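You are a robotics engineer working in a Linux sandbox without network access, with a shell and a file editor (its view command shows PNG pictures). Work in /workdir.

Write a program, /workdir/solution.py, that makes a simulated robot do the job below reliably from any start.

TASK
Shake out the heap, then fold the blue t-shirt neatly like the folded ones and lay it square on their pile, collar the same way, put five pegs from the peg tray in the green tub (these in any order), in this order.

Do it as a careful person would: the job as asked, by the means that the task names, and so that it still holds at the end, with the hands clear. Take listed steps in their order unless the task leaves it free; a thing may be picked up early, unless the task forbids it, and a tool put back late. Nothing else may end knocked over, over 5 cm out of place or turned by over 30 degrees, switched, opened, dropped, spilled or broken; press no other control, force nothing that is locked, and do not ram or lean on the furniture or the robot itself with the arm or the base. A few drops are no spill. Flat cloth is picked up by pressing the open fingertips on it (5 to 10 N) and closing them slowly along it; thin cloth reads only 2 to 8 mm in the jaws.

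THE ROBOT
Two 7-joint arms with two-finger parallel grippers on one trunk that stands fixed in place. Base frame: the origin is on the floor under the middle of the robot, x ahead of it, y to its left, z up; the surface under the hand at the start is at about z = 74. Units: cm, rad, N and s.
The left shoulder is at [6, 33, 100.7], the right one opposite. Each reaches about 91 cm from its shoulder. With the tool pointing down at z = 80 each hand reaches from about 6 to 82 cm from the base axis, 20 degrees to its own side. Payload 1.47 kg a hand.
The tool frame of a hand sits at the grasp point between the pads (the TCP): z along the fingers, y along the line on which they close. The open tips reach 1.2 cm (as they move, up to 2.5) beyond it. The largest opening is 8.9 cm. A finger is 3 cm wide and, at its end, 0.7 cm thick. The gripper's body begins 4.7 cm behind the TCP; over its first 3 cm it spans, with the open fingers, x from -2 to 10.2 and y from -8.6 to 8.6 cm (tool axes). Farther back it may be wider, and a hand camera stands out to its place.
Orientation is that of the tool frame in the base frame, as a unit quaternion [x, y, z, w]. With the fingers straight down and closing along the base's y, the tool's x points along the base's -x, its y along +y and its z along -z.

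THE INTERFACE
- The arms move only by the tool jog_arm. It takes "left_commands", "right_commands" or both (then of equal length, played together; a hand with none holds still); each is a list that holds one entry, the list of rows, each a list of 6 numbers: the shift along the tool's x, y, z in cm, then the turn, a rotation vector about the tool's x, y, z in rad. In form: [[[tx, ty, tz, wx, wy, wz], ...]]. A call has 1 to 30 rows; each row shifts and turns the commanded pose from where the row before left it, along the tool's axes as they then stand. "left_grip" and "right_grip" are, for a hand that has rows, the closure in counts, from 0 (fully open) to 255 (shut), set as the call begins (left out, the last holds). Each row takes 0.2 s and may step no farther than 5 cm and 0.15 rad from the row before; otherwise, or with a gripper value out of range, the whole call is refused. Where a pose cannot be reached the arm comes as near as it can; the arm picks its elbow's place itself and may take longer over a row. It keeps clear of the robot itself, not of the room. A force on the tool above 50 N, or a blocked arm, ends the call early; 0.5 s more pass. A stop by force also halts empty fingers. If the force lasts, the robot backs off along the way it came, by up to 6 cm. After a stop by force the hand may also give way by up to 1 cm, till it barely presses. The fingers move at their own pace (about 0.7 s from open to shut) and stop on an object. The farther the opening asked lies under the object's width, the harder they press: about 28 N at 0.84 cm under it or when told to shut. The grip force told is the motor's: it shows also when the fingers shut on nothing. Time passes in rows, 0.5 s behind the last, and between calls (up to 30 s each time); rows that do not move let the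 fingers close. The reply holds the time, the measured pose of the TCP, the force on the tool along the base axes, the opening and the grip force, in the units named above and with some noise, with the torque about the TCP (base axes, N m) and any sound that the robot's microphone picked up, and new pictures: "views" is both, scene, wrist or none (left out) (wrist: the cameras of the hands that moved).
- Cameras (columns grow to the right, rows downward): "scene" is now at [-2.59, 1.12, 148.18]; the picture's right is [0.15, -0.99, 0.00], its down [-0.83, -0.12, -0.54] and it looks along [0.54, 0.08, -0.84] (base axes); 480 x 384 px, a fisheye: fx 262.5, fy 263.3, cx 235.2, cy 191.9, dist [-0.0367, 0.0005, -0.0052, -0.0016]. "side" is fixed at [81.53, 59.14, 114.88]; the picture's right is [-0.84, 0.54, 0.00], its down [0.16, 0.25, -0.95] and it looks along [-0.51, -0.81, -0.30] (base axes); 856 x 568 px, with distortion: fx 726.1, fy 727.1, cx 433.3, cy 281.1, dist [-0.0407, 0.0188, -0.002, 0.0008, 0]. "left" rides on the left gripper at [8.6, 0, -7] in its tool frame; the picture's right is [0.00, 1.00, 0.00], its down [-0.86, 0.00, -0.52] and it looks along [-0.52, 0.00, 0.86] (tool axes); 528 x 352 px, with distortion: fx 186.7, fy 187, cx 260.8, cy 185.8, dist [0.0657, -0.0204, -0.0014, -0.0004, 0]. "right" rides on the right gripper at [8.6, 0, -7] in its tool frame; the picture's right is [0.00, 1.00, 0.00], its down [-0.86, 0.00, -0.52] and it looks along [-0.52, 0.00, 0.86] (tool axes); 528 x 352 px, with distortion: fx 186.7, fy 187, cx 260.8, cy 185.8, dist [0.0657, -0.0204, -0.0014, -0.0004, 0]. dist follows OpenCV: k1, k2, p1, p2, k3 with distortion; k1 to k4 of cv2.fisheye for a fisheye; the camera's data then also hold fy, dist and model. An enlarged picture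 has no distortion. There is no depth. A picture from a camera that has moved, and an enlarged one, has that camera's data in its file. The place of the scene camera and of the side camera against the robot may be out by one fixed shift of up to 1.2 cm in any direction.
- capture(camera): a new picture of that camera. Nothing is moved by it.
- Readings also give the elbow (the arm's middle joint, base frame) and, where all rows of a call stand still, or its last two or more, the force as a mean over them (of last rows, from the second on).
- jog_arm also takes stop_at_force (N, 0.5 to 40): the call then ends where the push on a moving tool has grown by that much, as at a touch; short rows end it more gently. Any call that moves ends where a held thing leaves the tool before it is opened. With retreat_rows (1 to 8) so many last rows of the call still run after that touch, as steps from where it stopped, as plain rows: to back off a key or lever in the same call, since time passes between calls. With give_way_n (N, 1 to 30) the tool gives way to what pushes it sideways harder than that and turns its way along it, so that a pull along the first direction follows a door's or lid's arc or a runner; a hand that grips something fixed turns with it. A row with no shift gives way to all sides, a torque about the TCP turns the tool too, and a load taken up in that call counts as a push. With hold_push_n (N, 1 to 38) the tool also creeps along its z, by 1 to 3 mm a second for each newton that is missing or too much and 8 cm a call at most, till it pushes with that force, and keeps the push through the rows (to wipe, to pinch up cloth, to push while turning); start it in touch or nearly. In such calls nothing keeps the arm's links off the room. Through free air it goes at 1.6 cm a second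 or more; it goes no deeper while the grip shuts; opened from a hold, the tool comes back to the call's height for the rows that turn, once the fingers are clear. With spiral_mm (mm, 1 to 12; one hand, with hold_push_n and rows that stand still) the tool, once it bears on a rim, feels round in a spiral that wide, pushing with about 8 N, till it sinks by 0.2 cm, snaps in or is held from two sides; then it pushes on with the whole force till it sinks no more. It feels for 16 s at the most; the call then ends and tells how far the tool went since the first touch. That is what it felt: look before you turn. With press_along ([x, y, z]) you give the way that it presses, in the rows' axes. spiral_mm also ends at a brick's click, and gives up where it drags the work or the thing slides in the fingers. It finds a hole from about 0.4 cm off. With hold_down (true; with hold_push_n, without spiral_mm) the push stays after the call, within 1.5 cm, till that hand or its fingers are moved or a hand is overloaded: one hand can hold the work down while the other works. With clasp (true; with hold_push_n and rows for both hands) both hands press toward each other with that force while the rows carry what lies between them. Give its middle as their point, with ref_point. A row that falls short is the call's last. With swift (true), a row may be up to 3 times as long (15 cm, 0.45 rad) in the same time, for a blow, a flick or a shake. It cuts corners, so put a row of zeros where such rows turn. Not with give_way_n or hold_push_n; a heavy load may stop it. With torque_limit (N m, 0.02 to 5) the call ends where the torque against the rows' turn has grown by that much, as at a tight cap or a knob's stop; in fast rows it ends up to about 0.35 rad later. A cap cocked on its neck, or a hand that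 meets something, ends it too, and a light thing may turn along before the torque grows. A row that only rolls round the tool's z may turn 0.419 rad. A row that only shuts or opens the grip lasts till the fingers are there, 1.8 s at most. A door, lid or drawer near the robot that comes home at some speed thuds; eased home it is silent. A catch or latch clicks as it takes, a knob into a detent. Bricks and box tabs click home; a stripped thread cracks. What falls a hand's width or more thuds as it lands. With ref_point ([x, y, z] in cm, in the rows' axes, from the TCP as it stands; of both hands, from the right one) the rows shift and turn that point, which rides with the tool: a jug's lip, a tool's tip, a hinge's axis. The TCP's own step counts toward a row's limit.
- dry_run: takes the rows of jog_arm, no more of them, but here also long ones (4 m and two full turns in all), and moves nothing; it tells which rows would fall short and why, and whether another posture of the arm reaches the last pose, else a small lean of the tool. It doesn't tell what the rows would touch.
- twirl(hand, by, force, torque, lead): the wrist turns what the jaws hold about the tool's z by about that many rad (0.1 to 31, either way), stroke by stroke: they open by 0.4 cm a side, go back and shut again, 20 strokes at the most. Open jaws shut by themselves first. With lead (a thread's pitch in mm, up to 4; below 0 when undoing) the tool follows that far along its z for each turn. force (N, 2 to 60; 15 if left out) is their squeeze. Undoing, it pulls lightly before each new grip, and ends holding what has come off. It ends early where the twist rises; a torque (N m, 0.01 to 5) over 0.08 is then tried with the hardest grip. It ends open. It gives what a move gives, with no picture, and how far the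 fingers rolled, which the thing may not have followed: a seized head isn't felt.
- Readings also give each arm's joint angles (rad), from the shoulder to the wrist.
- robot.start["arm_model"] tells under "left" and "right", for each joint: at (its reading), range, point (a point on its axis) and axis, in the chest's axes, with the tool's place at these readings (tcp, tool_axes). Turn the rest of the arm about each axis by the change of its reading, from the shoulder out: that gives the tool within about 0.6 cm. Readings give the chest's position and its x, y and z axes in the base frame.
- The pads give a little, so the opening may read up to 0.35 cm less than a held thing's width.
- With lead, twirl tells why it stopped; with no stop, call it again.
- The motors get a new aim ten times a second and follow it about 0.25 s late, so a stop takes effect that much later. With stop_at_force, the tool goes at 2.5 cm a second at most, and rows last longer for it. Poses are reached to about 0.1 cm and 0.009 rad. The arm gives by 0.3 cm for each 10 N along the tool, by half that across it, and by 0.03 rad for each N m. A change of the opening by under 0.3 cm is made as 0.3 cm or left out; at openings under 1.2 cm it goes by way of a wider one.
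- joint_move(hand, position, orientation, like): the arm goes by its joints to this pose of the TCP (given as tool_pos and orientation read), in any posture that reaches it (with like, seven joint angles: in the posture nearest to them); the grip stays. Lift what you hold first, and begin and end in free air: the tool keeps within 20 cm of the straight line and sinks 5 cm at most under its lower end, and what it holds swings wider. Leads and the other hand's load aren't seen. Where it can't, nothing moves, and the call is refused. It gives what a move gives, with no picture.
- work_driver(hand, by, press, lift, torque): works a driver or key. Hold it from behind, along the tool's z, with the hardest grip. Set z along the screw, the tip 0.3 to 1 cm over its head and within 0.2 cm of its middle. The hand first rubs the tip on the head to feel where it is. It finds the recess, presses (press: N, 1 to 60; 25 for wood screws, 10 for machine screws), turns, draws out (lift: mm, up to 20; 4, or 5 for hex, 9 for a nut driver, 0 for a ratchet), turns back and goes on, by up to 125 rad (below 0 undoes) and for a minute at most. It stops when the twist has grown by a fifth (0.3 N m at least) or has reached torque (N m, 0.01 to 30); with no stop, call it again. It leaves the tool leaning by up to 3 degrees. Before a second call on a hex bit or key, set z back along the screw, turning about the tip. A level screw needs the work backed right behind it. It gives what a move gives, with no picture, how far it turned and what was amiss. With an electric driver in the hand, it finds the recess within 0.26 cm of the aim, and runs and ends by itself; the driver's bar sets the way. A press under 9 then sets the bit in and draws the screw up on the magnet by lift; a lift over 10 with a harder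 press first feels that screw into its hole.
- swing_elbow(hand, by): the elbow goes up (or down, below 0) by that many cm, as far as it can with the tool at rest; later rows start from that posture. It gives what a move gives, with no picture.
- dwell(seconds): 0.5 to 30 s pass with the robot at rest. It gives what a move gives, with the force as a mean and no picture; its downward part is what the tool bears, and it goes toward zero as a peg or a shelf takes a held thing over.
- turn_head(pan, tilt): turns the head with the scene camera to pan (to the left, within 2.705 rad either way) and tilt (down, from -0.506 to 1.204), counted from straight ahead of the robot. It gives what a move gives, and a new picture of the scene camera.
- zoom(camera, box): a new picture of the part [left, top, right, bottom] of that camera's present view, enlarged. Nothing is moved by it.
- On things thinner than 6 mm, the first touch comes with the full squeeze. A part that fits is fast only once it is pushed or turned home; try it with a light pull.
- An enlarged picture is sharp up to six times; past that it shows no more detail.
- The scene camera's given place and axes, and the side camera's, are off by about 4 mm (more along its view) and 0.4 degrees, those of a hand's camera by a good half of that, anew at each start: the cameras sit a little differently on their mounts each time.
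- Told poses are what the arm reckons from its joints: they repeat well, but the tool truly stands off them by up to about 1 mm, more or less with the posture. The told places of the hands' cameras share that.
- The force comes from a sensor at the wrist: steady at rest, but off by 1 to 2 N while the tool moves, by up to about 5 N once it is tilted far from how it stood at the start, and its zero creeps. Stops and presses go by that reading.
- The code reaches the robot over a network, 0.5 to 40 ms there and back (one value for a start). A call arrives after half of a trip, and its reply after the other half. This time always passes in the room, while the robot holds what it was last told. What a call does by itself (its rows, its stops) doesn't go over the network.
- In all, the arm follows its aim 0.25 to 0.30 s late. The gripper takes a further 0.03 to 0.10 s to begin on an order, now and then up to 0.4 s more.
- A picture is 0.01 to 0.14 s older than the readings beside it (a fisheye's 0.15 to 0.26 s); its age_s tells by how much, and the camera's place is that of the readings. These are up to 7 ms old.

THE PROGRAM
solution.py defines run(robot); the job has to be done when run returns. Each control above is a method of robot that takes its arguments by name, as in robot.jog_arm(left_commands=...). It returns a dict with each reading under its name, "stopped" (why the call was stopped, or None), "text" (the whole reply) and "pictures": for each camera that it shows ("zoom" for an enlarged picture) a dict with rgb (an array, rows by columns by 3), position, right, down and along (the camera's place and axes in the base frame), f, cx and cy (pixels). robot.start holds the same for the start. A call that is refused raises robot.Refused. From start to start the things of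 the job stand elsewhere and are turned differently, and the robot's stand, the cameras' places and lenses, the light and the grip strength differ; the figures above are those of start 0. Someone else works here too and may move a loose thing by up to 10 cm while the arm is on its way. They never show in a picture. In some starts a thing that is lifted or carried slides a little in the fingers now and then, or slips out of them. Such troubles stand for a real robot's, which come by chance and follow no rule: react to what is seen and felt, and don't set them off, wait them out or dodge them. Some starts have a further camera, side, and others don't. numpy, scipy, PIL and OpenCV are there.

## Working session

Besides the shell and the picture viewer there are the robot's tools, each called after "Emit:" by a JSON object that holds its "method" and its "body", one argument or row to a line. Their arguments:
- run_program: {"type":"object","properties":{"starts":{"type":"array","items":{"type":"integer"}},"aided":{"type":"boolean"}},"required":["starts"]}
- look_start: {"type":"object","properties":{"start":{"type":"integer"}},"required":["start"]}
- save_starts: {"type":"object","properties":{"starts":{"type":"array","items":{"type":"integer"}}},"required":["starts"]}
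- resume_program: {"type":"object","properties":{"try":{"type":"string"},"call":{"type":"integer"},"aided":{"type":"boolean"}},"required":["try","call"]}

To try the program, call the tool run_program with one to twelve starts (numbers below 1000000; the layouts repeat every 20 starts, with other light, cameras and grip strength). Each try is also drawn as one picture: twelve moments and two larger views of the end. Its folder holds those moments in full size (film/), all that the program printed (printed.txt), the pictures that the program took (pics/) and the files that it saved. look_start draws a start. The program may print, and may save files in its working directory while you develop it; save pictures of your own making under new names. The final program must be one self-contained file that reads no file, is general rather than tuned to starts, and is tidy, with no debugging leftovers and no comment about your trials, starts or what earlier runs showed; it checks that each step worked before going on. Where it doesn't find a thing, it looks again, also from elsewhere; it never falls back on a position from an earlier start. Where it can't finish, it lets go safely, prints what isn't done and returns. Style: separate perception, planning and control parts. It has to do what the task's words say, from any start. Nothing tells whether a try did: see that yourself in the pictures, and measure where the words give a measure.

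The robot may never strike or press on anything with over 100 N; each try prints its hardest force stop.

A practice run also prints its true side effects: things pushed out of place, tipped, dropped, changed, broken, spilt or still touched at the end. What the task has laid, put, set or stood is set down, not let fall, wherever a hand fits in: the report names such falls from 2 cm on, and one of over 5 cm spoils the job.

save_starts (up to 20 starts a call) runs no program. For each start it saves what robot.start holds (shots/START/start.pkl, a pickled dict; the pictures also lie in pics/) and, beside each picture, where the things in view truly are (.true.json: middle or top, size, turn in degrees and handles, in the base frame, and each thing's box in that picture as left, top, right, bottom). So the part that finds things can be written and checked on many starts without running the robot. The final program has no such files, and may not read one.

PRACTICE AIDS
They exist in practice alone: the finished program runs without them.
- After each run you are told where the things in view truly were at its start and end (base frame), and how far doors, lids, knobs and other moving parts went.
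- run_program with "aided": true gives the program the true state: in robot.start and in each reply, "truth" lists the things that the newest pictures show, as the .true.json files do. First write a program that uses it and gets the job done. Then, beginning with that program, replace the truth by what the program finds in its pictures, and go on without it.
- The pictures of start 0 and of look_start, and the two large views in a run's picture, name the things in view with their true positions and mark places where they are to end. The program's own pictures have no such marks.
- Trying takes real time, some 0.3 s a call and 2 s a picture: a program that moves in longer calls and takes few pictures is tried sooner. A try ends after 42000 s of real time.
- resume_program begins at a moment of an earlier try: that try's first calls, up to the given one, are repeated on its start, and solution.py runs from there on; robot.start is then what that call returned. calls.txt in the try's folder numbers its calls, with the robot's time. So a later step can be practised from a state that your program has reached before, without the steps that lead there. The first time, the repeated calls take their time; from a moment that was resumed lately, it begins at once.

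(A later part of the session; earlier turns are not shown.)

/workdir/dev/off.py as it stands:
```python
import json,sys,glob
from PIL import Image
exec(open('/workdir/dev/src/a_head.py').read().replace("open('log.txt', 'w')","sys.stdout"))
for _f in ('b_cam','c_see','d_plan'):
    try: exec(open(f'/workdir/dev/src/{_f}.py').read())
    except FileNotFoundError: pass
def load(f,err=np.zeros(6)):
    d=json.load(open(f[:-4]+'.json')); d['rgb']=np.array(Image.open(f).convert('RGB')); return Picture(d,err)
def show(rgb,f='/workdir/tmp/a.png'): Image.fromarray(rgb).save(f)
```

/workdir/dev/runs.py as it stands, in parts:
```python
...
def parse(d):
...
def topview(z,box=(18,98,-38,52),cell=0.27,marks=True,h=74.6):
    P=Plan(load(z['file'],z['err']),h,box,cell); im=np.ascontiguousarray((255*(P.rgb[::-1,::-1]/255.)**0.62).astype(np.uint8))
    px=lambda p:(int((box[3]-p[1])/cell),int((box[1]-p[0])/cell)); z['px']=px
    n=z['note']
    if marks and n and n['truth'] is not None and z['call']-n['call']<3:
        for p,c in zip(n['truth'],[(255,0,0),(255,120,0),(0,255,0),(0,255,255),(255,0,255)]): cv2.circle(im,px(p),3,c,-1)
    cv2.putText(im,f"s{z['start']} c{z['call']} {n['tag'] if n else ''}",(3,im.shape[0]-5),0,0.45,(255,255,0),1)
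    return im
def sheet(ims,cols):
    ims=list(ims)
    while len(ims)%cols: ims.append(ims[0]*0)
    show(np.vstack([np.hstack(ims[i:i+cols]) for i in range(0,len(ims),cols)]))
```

View /workdir/tmp/a.png

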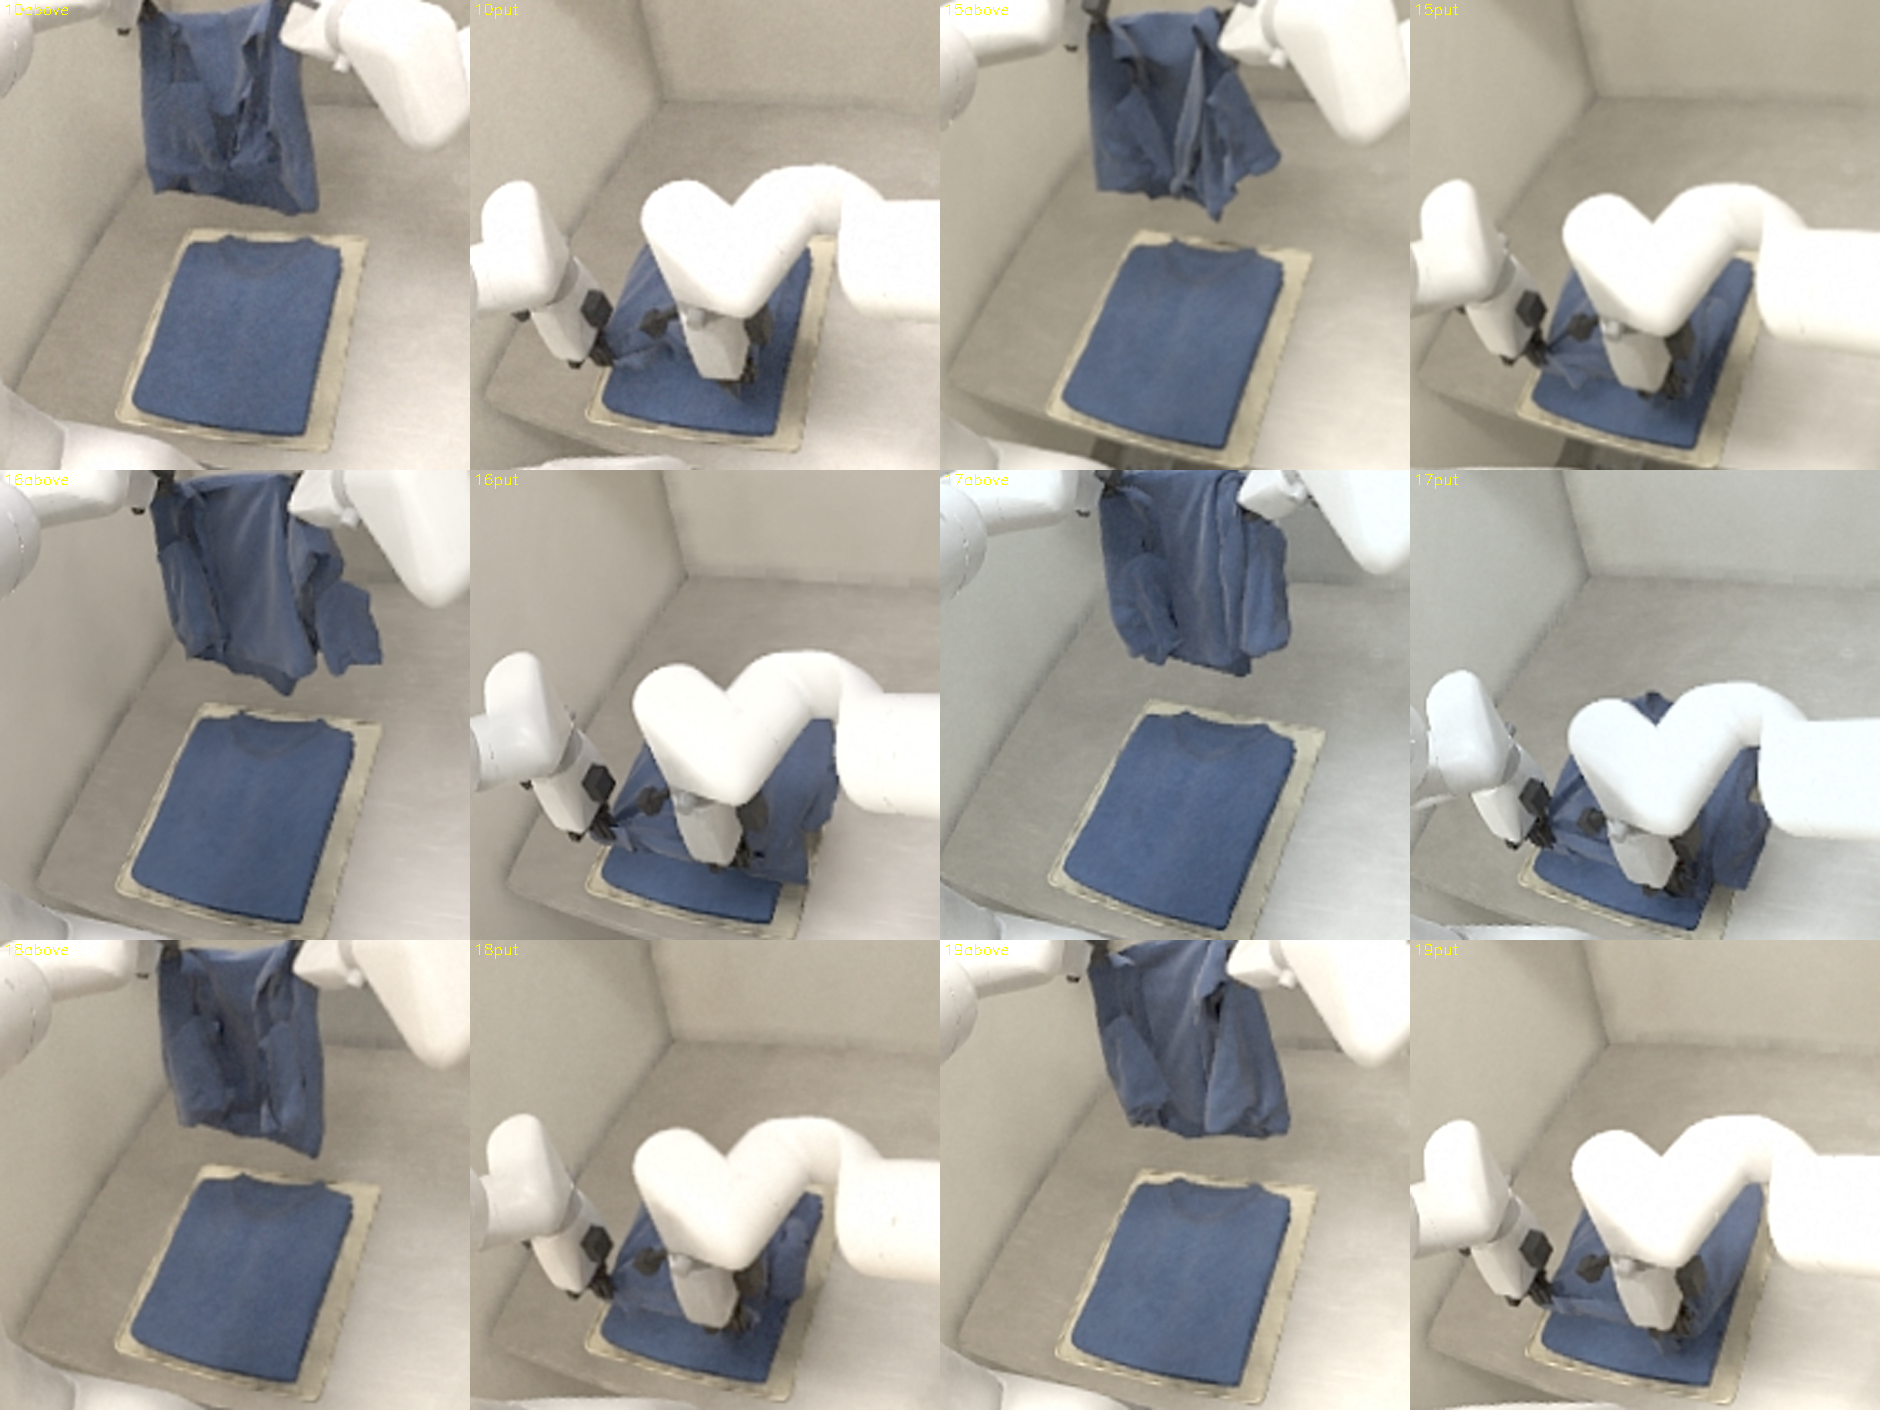

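```bash
cd /workdir && for k in 9 10 12 15 16 17 18 19; do echo "== $k"; grep -B4 "packet hang" runs/030_start$k/log.txt | grep -E "shut|packet hang" | sed -E 's/j1j3.*//' | cut -c1-170; done; cat tmp/w1.py tmp/w3.py; grep -h "^survey" runs/030_start*/log.txt | cut -c1-260
```

```text
== 9
[205 390.6s 6521] shut L [64.6  1.6 74.7] 0.48 [-0.4  0.   7.8] R [ 62.8 -17.8  74.4] 0.44 [-1.2 -0.5  7.4] 
[206 396.4s 6654] packet hang L [ 50.9   2.5 116. ] 0.44 [-0.2 -0.1 -0.8] R [ 49.6 -16.7 116.2] 0.4 [ 0.  -0.7 -0.7] 
== 10
[172 318.6s 4950] shut L [66.4 17.6 74.7] 0.24 [-0.1 -0.2  6.6] R [67.1 -3.5 74.7] 0.24 [0.8 1.1 6.5] 
[173 324.1s 5056] packet hang L [ 53.   17.2 118.6] 0.21 [-0.2 -0.2 -0.3] R [ 53.7  -3.9 118.6] 0.21 [ 0.2  0.5 -0.3] 
== 12
[247 467.3s 7285] shut L [66.7 22.3 74.8] 0.49 [-0.2 -0.3  7.1] R [67.7  2.4 74.9] 0.38 [-0.4  0.   6.9] 
[248 472.3s 7368] packet hang L [ 53.3  21.5 117.2] 0.49 [-0.3 -0.1 -0.8] R [ 54.4   1.8 117.2] 0.38 [-0.1  0.1 -0.9] 
== 15
[242 451.2s 6688] shut L [65.8 18.3 74.8] 0.72 [ 0.1 -0.7  6.8] R [66.1 -2.2 75. ] 0.4 [-0.7  0.6  6.7] 
[243 456.8s 6826] packet hang L [ 52.4  17.7 117.5] 0.65 [-0.1 -0.3 -0.8] R [ 52.6  -2.3 117.5] 0.35 [-0.5  0.3 -0.5] 
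== 16
[226 430.7s 7086] shut L [65.8 15.5 74.8] 0.76 [-0.2  0.1  6.6] R [67.2 -5.  74.5] 0.44 [ 0.  -0.5  7.1] 
[227 437.0s 7222] packet hang L [ 52.4  13.9 118.4] 0.64 [ 0.   0.1 -0.5] R [ 54.6  -6.1 118.5] 0.44 [-0.2  0.2 -0.7] 
== 17
[194 353.3s 5660] shut L [60.7 12.9 74.7] 0.39 [ 0.1 -0.5  7.1] R [60.4 -8.9 75. ] 1.12 [-0.4 -0.7  6.7] 
[195 358.2s 5772] packet hang L [ 47.1  12.3 117.7] 0.36 [ 0.1  0.2 -0.6] R [ 47.7  -8.8 117.7] 1.04 [-0.1  0.4 -0.6] 
== 18
[173 326.4s 5212] shut L [64.7 18.4 74.9] 0.4 [ 0.4 -0.1  7.1] R [66.2 -2.3 74.7] 0.2 [1.  0.8 6.8] 
[174 331.7s 5335] packet hang L [ 51.1  17.2 118.6] 0.33 [-0.4  0.1 -0.9] R [ 52.7  -3.  118.6] 0.2 [-0.3  0.1 -0.4] 
== 19
[282 523.4s 8596] shut L [61.6 17.1 74.7] 0.48 [ 0.7 -1.1  7.7] R [61.5 -4.  74.8] 0.8 [-1.1  1.4  7. ] 
[283 529.4s 8713] packet hang L [ 48.   16.3 118.4] 0.45 [ 0.3 -0.5 -1. ] R [ 49.1  -4.4 118.4] 0.67 [ 0.2  0.4 -1. ] 
exec(open('/workdir/dev/off.py').read()); exec(open('/workdir/dev/runs.py').read())
run=sys.argv[1]; tags=sys.argv[2].split(','); ims=[]
for k in map(int,sys.argv[3:]):
    zs,notes=parse(f'/workdir/runs/{run}_start{k}'); seen=set()
    for z in zs:
        n=z['note']
        if n and n['tag'] in tags and n['call'] not in seen and z['call']-n['call']<3:
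            seen.add(n['call']); ims.append(topview(z,box=(14,94,-36,52),cell=0.29))
sheet(ims,5)
exec(open('/workdir/dev/off.py').read()); exec(open('/workdir/dev/runs.py').read())
run=sys.argv[1]; ims=[]
for k in map(int,sys.argv[2:]):
    zs,notes=parse(f'/workdir/runs/{run}_start{k}'); seen=set()
    for z in zs:
        n=z['note']
        if n and n['tag']=='laid' and n['call'] not in seen and z['call']-n['call']<3 and n['left'][0]>60:
            seen.add(n['call']); im=topview(z,box=(16,92,-32,50),cell=0.37)
            for h in ('left','right'): cv2.drawMarker(im,z['px'](n[h]),(255,255,255),0,8)
            ims.append(im)
sheet(ims,7)
survey edge 22.2 top 78.3 pile <[43.8 58. ] 6.3 [34.8 27.5]> tray <[43.8 58.2] 5.1 [36.8 33.9]> pegs <[ 34.8 -32.2] -1.3 [15.1 20.9]> tub <[ 52.7 -30.6] -2.6 [12.2 15. ]> middle <[22.2  9. ] 0.0 > lane <[29. 11.] 0.0 >
survey edge 27.2 top 78.33 pile <[57.7 47.1] 4.8 [34.5 27.3]> tray <[57.7 47.2] 4.3 [36.5 33.7]> pegs <[ 36.9 -50.8] -6.5 [14.8 20.7]> tub <[ 55.3 -38.9] 1.6 [11.9 14.9]> middle <[27.2 -1.1] 0.0 > lane <[31.7  1.5] 0.0 >
survey edge 27.0 top 78.25 pile <[52.3 62. ] -0.0 [34.5 27. ]> tray <[52.3 62.3] -1.1 [36.5 33.6]> pegs <[ 38.9 -27.6] -6.7 [14.9 20.8]> tub <[ 56.3 -24. ] 0.0 [12.  14.8]> middle <[27.  14.4] 0.0 > lane <[31.5 16. ] 0.0 >
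survey edge 27.2 top 78.25 pile <[50.2 54.4] 3.4 [34.6 27.3]> tray <[50.2 54.7] 2.3 [36.6 33.6]> pegs <[ 39.3 -30.3] -15.2 [14.9 20.8]> tub <[ 58. -33.] -4.1 [12.  14.9]> middle <[27.2  9.4] 0.0 > lane <[31.7 11.5] 0.0 >
survey edge 27.0 top 78.3 pile <[59.3 63.3] -3.1 [34.3 27.1]> tray <[59.3 63.6] -4.2 [36.3 33.7]> pegs <[ 36.5 -21. ] -2.9 [15.1 20.9]> tub <[ 54.  -26.2] 20.3 [12.3 14.9]> middle <[27.  17.6] 0.0 > lane <[31.5 21. ] 0.0 >
survey edge 26.8 top 78.35 pile <[52.6 63.8] 0.8 [34.3 27.1]> tray <[52.6 64. ] 0.2 [36.3 33.5]> pegs <[ 36.6 -33.9] -9.7 [15.  20.8]> tub <[ 55.4 -23.2] -14.0 [12.  14.9]> middle <[26.8 16.3] 0.0 > lane <[31.3 17.5] 0.0 >
survey edge 22.0 top 78.3 pile <[46.7 53.6] 0.0 [34.2 27.2]> tray <[46.7 53.6] 0.6 [36.2 33.6]> pegs <[ 33.  -31.2] -22.5 [14.9 20.6]> tub <[ 52.9 -31.2] 6.0 [12.  14.8]> middle <[22.   8.9] 0.0 > lane <[29.   9.5] 0.0 >
survey edge 21.8 top 78.31 pile <[50.6 62.5] -2.6 [34.3 27.1]> tray <[50.6 62.6] -3.1 [36.3 33.5]> pegs <[ 33.9 -27.6] 5.7 [14.8 20.8]> tub <[ 53.9 -23.2] 6.0 [11.9 14.7]> middle <[21.8 14.8] 0.0 > lane <[29.  16.5] 0.0 >
survey edge 22.2 top 78.31 pile <[45.8 58.9] 1.0 [34.4 27.3]> tray <[45.8 59.2] -0.2 [36.4 33.7]> pegs <[ 33.1 -38.1] 19.9 [14.9 20.9]> tub <[ 53.2 -32.7] -7.1 [11.9 14.9]> middle <[22.2  8.9] 0.0 > lane <[29.   8.5] 0.0 >
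survey edge 22.0 top 78.23 pile <[45.2 58.5] 1.5 [34.9 27.4]> tray <[45.2 58.6] 1.0 [36.9 33.9]> pegs <[ 31.9 -31.5] 3.8 [15.  20.8]> tub <[ 48.6 -32.3] -3.0 [12.1 14.8]> middle <[22.  10.4] 0.0 > lane <[29.  10.5] 0.0 >
survey edge 27.4 top 78.39 pile <[49.5 59. ] -4.1 [34.5 27.2]> tray <[49.5 59.1] -4.1 [36.5 33.7]> pegs <[ 40.8 -33. ] -0.2 [14.9 20.8]> tub <[ 59.7 -32.6] 7.1 [12.  14.9]> middle <[27.4  9.2] 0.0 > lane <[31.9 10.5] 0.0 >
survey edge 27.0 top 78.09 pile <[50.8 63.1] -7.0 [34.3 27.1]> tray <[50.8 63.1] -7.0 [36.3 33.4]> pegs <[ 38.2 -28.3] 12.8 [14.9 20.7]> tub <[ 56.6 -28.5] 0.0 [12.  14.5]> middle <[27.  13.8] 0.0 > lane <[31.5 16. ] 0.0 >
```

```bash
cd /workdir && cat > tmp/w10.py <<'E'
exec(open('/workdir/dev/off.py').read()); exec(open('/workdir/dev/runs.py').read())
run=sys.argv[1]; ims=[]; n=int(sys.argv[2])
for k in map(int,sys.argv[3:]):
    zs,notes=parse(f'/workdir/runs/{run}_start{k}')
    c=[z for z in zs if z['note'] and z['note']['tag'] in('trailed','laid') and z['call']-z['note']['call']<3][:n]
    row=[topview(z,box=(18,92,-28,48),cell=0.32) for z in c]
    ims+=row+[row[0]*0]*(n-len(row))
sheet(ims,n)
E
python3 tmp/w10.py 030 8 8 11 13 19 16 12
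```

```text
(no output)
```

View /workdir/tmp/a.png

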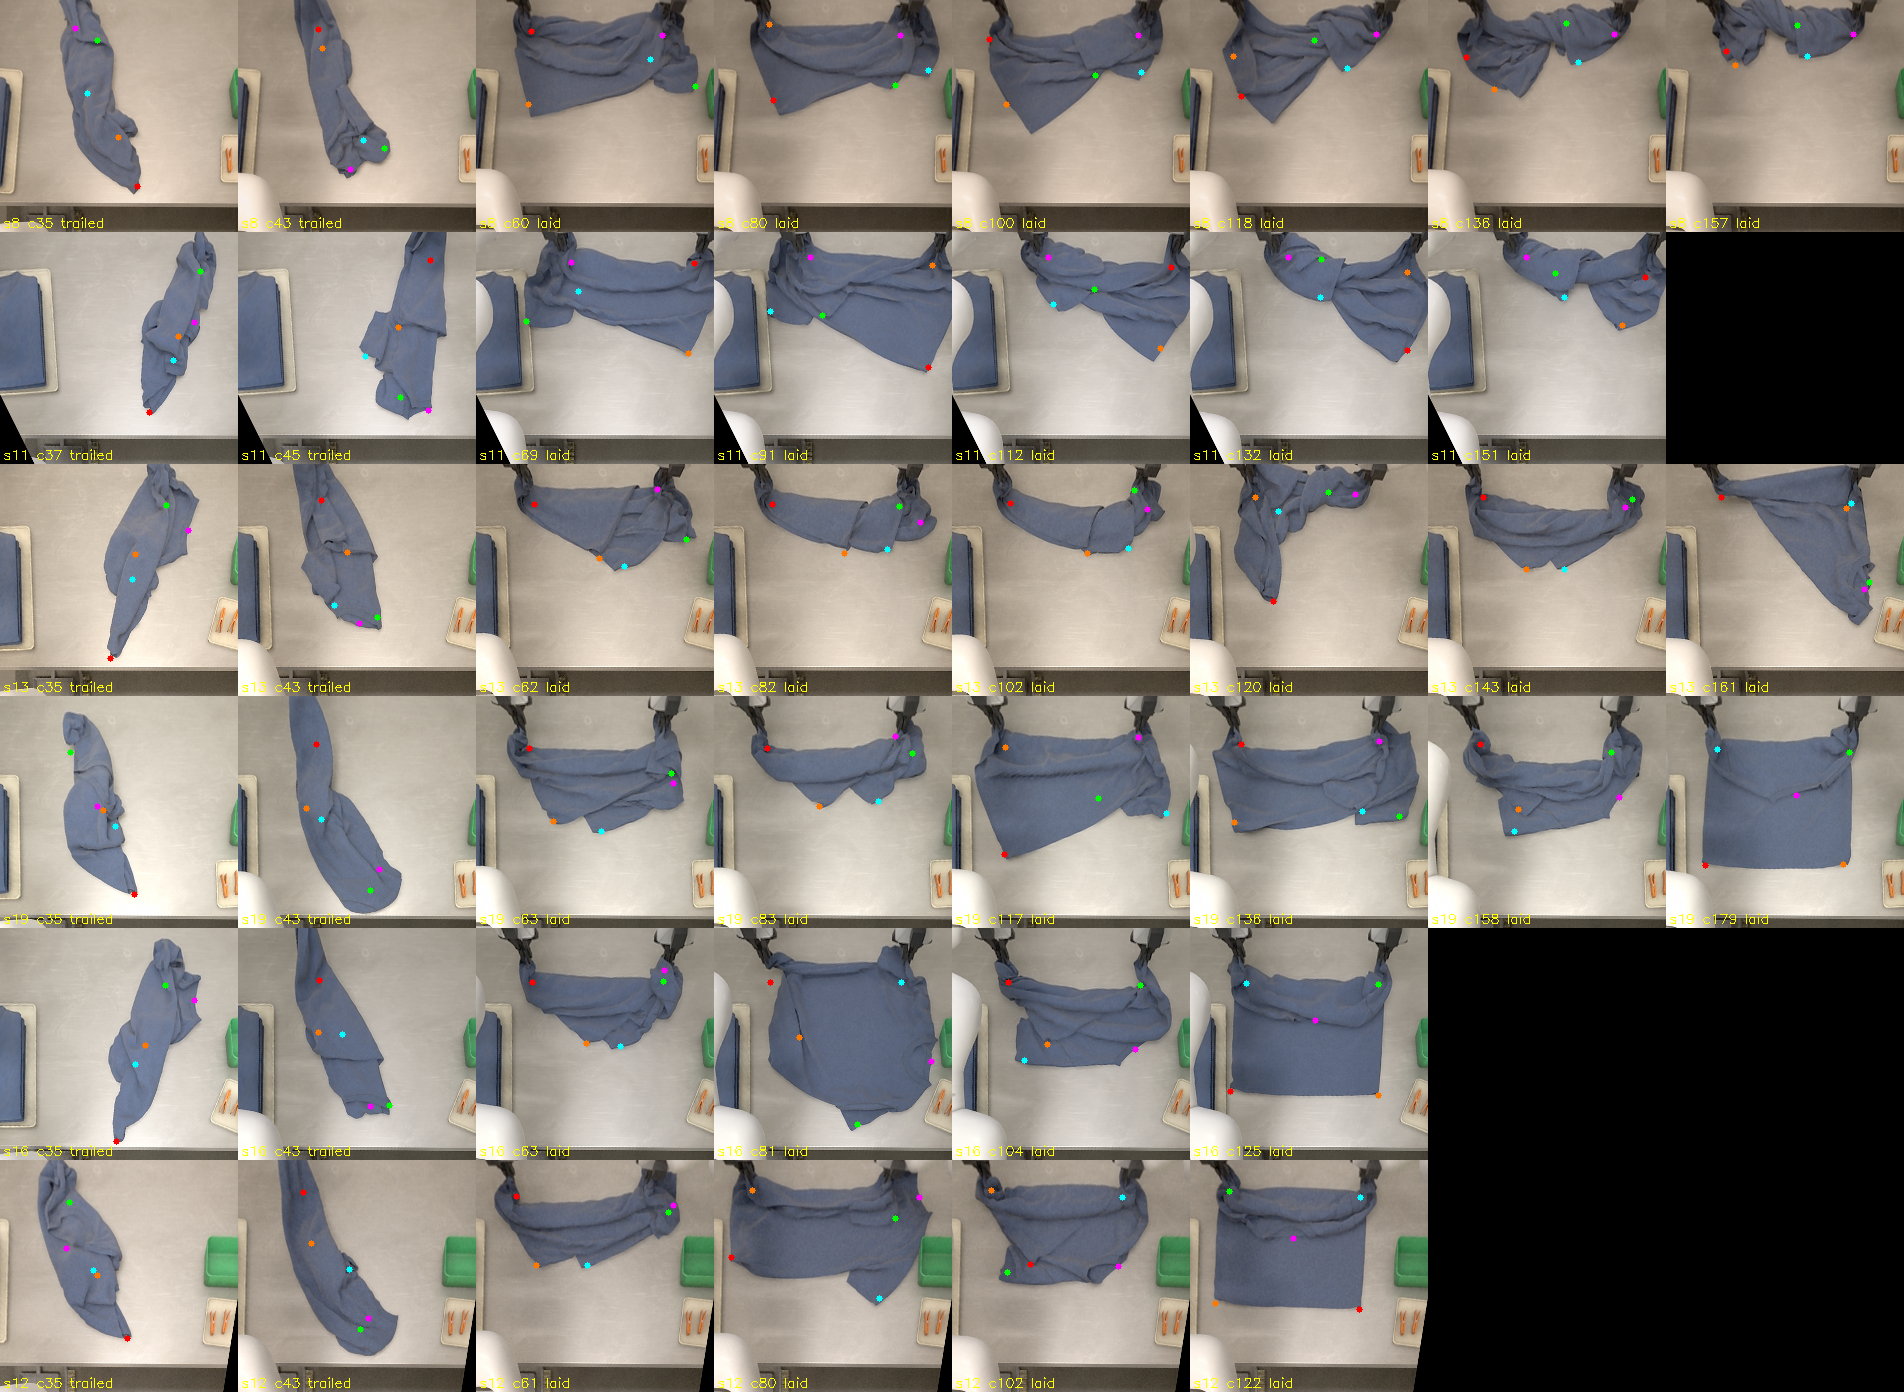

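```bash
cd /workdir; wc -l dev/src/*; cat dev/build.sh; cat dev/ed.py; cat dev/src/a_head.py dev/src/b_cam.py
```

```text
  138 dev/src/a_head.py
  121 dev/src/b_cam.py
  269 dev/src/c_see.py
  250 dev/src/d_plan.py
  247 dev/src/e_ctl.py
  596 dev/src/f_job.py
 1621 total
#!/bin/bash
cd /workdir; cat dev/src/{a_head,b_cam,c_see,d_plan,e_ctl,f_job}.py > solution.py; python3 -m py_compile solution.py && echo built; date
def sub(f,a,b):
    s=open(f).read(); assert s.count(a)==1,(f,a,s.count(a)); open(f,'w').write(s.replace(a,b))
def block(f,start,end,new):
    s=open(f).read(); i=s.index(start); j=s.index(end,i) if end else len(s); open(f,'w').write(s[:i]+new+s[j:])
A,B,C,D,E,F=['/workdir/dev/src/'+n+'.py' for n in ('a_head','b_cam','c_see','d_plan','e_ctl','f_job')]
"""Shakes out a t-shirt, folds it, lays it on the pile and puts five pegs in the tub.

Lengths are in cm and angles in rad. On a shirt, u runs from the collar to the hem and v to the left of that.
"""
from contextlib import suppress
from itertools import permutations

import cv2
import numpy as np
from scipy.ndimage import gaussian_filter1d
from scipy.optimize import least_squares
from scipy.spatial import cKDTree
from scipy.spatial.transform import Rotation
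from scipy.stats import theilslopes
import time, json, builtins, sys  #DEV
np.set_printoptions(precision=1, suppress=True, linewidth=170)  #DEV
_LOG = open('log.txt', 'w'); _T0 = time.time()  #DEV
def _r(x): return round(float(x), 2) if isinstance(x, (float, np.floating)) else {k: _r(v) for k, v in x.items()} if isinstance(x, dict) else [_r(v) for v in x] if isinstance(x, (list, tuple)) else x  #DEV
def log(*a): builtins.print(*[_r(x) for x in a], file=_LOG, flush=True)  #DEV

TABLE = 74.0
QUARTER = np.pi / 2
SIDE = {"left": 1, "right": -1}
OTHER = {"left": "right", "right": "left"}


class Trouble(Exception):
    """A step that could not be done."""


# ---------------------------------------------------------------- geometry

def vec(*values):
    return np.array(values, float)


def norm(v):
    return float(np.linalg.norm(v))


def unit(v):
    return v / max(norm(v), 1e-9)


def heading(angle):
    return vec(np.cos(angle), np.sin(angle))


def bearing(v):
    return float(np.arctan2(v[1], v[0]))


def leftward(v):
    return vec(-v[1], v[0])


def wrap(angle, period=2 * np.pi):
    return (angle + period / 2) % period - period / 2


def turn(rotvec):
    return Rotation.from_rotvec(rotvec).as_matrix()


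def rotvec(matrix):
    return Rotation.from_matrix(matrix).as_rotvec()


def distances(points, point):
    return np.linalg.norm(points - point, axis=-1)


def at_height(points, z):
    return np.concatenate([points, np.full(np.shape(points)[:-1] + (1,), z)], -1)


def resample(points, step):
    """Points at equal distances along a closed polyline."""
    points = np.vstack([points, points[:1]])
    run_length = np.r_[0, np.cumsum(np.linalg.norm(np.diff(points, axis=0), axis=1))]
    at = np.arange(0, run_length[-1], step)
    return np.column_stack([np.interp(at, run_length, column) for column in points.T])


def normals(outline, span):
    """The outward normals of an anticlockwise outline."""
    along = np.roll(outline, -span, 0) - np.roll(outline, span, 0)
    return along[:, ::-1] * [1, -1] / (np.linalg.norm(along, axis=1, keepdims=True) + 1e-9)


def bends(outline, span):
    """By how much an anticlockwise outline turns to the left at each point."""
    edge = outline @ [1, 1j]
    return np.angle((np.roll(edge, -span) - edge) * np.conj(edge - np.roll(edge, span)))


class Frame:
    """Axes u and v on the table."""

    def __init__(self, origin, yaw):
        self.origin, self.yaw = vec(*origin), float(yaw)
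        self.u, self.v = heading(yaw), leftward(heading(yaw))

    def at(self, u, v):
        return self.origin + np.multiply.outer(u, self.u) + np.multiply.outer(v, self.v)

    def local(self, points):
        return (points - self.origin) @ np.column_stack([self.u, self.v])
    def __repr__(self): return f"<{self.origin} {np.degrees(self.yaw):.1f} {getattr(self, 'size', '')}>"  #DEV


class Box(Frame):
    """A rectangle around its origin."""

    def __init__(self, origin, yaw, size):
        super().__init__(origin, yaw)
        self.size = vec(*size)

    @classmethod
    def around(cls, points):
        yaw = wrap(np.radians(cv2.minAreaRect(points.astype(np.float32))[2]), np.pi / 2)
        return cls.aligned(points, yaw)

    @classmethod
    def aligned(cls, points, yaw):
        frame = Frame((0, 0), yaw)
        local = frame.local(points)
        return cls(frame.at(*(local.min(0) + local.max(0)) / 2), yaw, np.ptp(local, axis=0))

    def corners(self):
        return self.at(*(np.array([(1, 1), (-1, 1), (-1, -1), (1, -1)]) * self.size / 2).T)

    def gap(self, points):
        """How far the points lie outside; below 0 inside."""
        beyond = np.abs(self.local(points)) - self.size / 2
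        return np.linalg.norm(np.maximum(beyond, 0), axis=-1) + np.minimum(beyond.max(-1), 0)



# -------------------------------------------------------------- perception

class Picture:
    """A picture together with the geometry of the camera that took it."""

    def __init__(self, data, mount_error=np.zeros(6)):
        self.data, self.rgb = data, data["rgb"]
        self.place = np.array(data["position"], float) + mount_error[:3]
        self.axes = np.array([data["right"], data["down"], data["along"]], float) @ turn(mount_error[3:]).T
        self.focal = vec(data["f"], data.get("fy", data["f"]))
        self.centre = vec(data["cx"], data["cy"])
        self.dist = np.array(data.get("dist", [0] * 5), float)
        self.fisheye = data.get("model") == "fisheye"

    def project(self, points):
        c = (np.asarray(points, float) - self.place) @ self.axes.T
        k = self.dist
        if self.fisheye:
            r = np.hypot(c[..., 0], c[..., 1]) + 1e-9
            angle = np.arctan2(r, c[..., 2])
            gain = angle * np.polyval([k[3], k[2], k[1], k[0], 1], angle ** 2) / r
            x, y = c[..., 0] * gain, c[..., 1] * gain
        else:
            depth = np.maximum(c[..., 2], 1e-3)
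            x, y = c[..., 0] / depth, c[..., 1] / depth
            r2 = np.minimum(x * x + y * y, 3.5)
            gain = np.polyval([k[4], k[1], k[0], 1], r2)
            x, y = (x * gain + 2 * k[2] * x * y + k[3] * (r2 + 2 * x * x),
                    y * gain + 2 * k[3] * x * y + k[2] * (r2 + 2 * y * y))
        return np.stack([x, y], -1) * self.focal + self.centre

    def cast(self, points, z):
        """Where the lines of sight through these points reach a height."""
        rays = points - self.place
        return (self.place + rays * (z - self.place[2]) / rays[:, 2:])[:, :2]

    def hidden(self, points, rods):
        """Which of these points lie behind one of the rods."""
        rays = points - self.place
        rays /= np.linalg.norm(rays, axis=1, keepdims=True)
        behind = np.zeros(len(points), bool)
        for start, end, radius in rods:
            for ball in np.linspace(start, end, 12) - self.place:
                behind |= np.linalg.norm(np.cross(rays, ball), axis=1) < radius
        return behind

    def sample(self, points):
        """The colours seen at a grid of points, black where they are out of view."""
        uv = self.project(points).astype(np.float32)
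        return cv2.remap(self.rgb, uv[..., 0], uv[..., 1], cv2.INTER_LINEAR)


class Plan:
    """A picture redrawn as seen from straight above, for things at one height."""

    def __init__(self, picture, z, box, cell=0.2):
        self.x0, x1, self.y0, y1 = box
        self.cell = cell
        self.x, self.y = np.meshgrid(np.arange(self.x0, x1, cell), np.arange(self.y0, y1, cell), indexing="ij")
        self.rgb = picture.sample(np.stack([self.x, self.y, np.full_like(self.x, z)], -1))

    def points(self, mask):
        return np.column_stack([self.x[mask], self.y[mask]])

    def cells(self, points):
        return ((points - [self.x0, self.y0]) / self.cell)[..., ::-1].astype(np.float32)

    def values(self, image, points):
        cells = self.cells(points)
        flat = cells.reshape(-1, cells.shape[-2], 2)
        return cv2.remap(image, flat, None, cv2.INTER_LINEAR, borderMode=cv2.BORDER_REPLICATE).reshape(cells.shape[:-1])

    def cover(self, points, margin):
        """The mask of the hull of these points, grown by a margin."""
        hull = cv2.convexHull(self.cells(points).round().astype(np.int32))
        mask = cv2.fillConvexPoly(np.zeros(self.x.shape, np.uint8), hull, 1)
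        return cv2.polylines(mask, [hull], True, 1, 1 + int(2 * margin / self.cell)) > 0

    def patches(self, mask, least):
        """The connected parts of a mask that have so many square cm, the largest first."""
        count, labels, stats, _ = cv2.connectedComponentsWithStats(mask.astype(np.uint8))
        order = 1 + np.argsort(-stats[1:count, cv2.CC_STAT_AREA])
        return [labels == i for i in order if stats[i, cv2.CC_STAT_AREA] * self.cell ** 2 >= least]

    def outline(self, mask, step=0.5):
        """The outer edge of a patch, anticlockwise."""
        contours = cv2.findContours(mask.astype(np.uint8), cv2.RETR_EXTERNAL, cv2.CHAIN_APPROX_NONE)[0]
        edge = max(contours, key=len)[:, 0, ::-1] * self.cell + [self.x0, self.y0]
        if cv2.contourArea(edge.astype(np.float32), oriented=True) < 0:
            edge = edge[::-1]
        return resample(gaussian_filter1d(edge, 1.5, axis=0, mode="wrap"), step)


def tint(rgb, channel, against, blur=0.8):
    """How much one colour channel outweighs another, whatever the brightness and the picture's colour cast."""
    smooth = cv2.GaussianBlur(rgb.astype(np.float32), (0, 0), blur)
    ratio = np.log((smooth[..., channel] + 8) / (smooth[..., against] + 8))
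    lit = (smooth.max(2) > 40) & (smooth.max(2) < 245)
    if lit.sum() < 50:
        return np.zeros_like(ratio)
    bright = lit & (smooth.mean(2) >= np.percentile(smooth.mean(2)[lit], 85))
    return np.where(smooth.max(2) > 12, ratio - np.median(ratio[bright]), 0)


def blue_mask(rgb):
    return (tint(rgb, 2, 0) > 0.25) & (tint(rgb, 2, 1) > 0.1) & (rgb[..., 0] < 200)


def green_mask(rgb):
    return (tint(rgb, 1, 0) > 0.25) & (tint(rgb, 1, 2) > 0.08)


def orange_mask(rgb):
    return (tint(rgb, 0, 1) > 0.16) & (tint(rgb, 0, 2) > 0.35) & (rgb[..., 0] > 50)


def window(point, reach):
    return point[0] - reach, point[0] + reach, point[1] - reach, point[1] + reach
```

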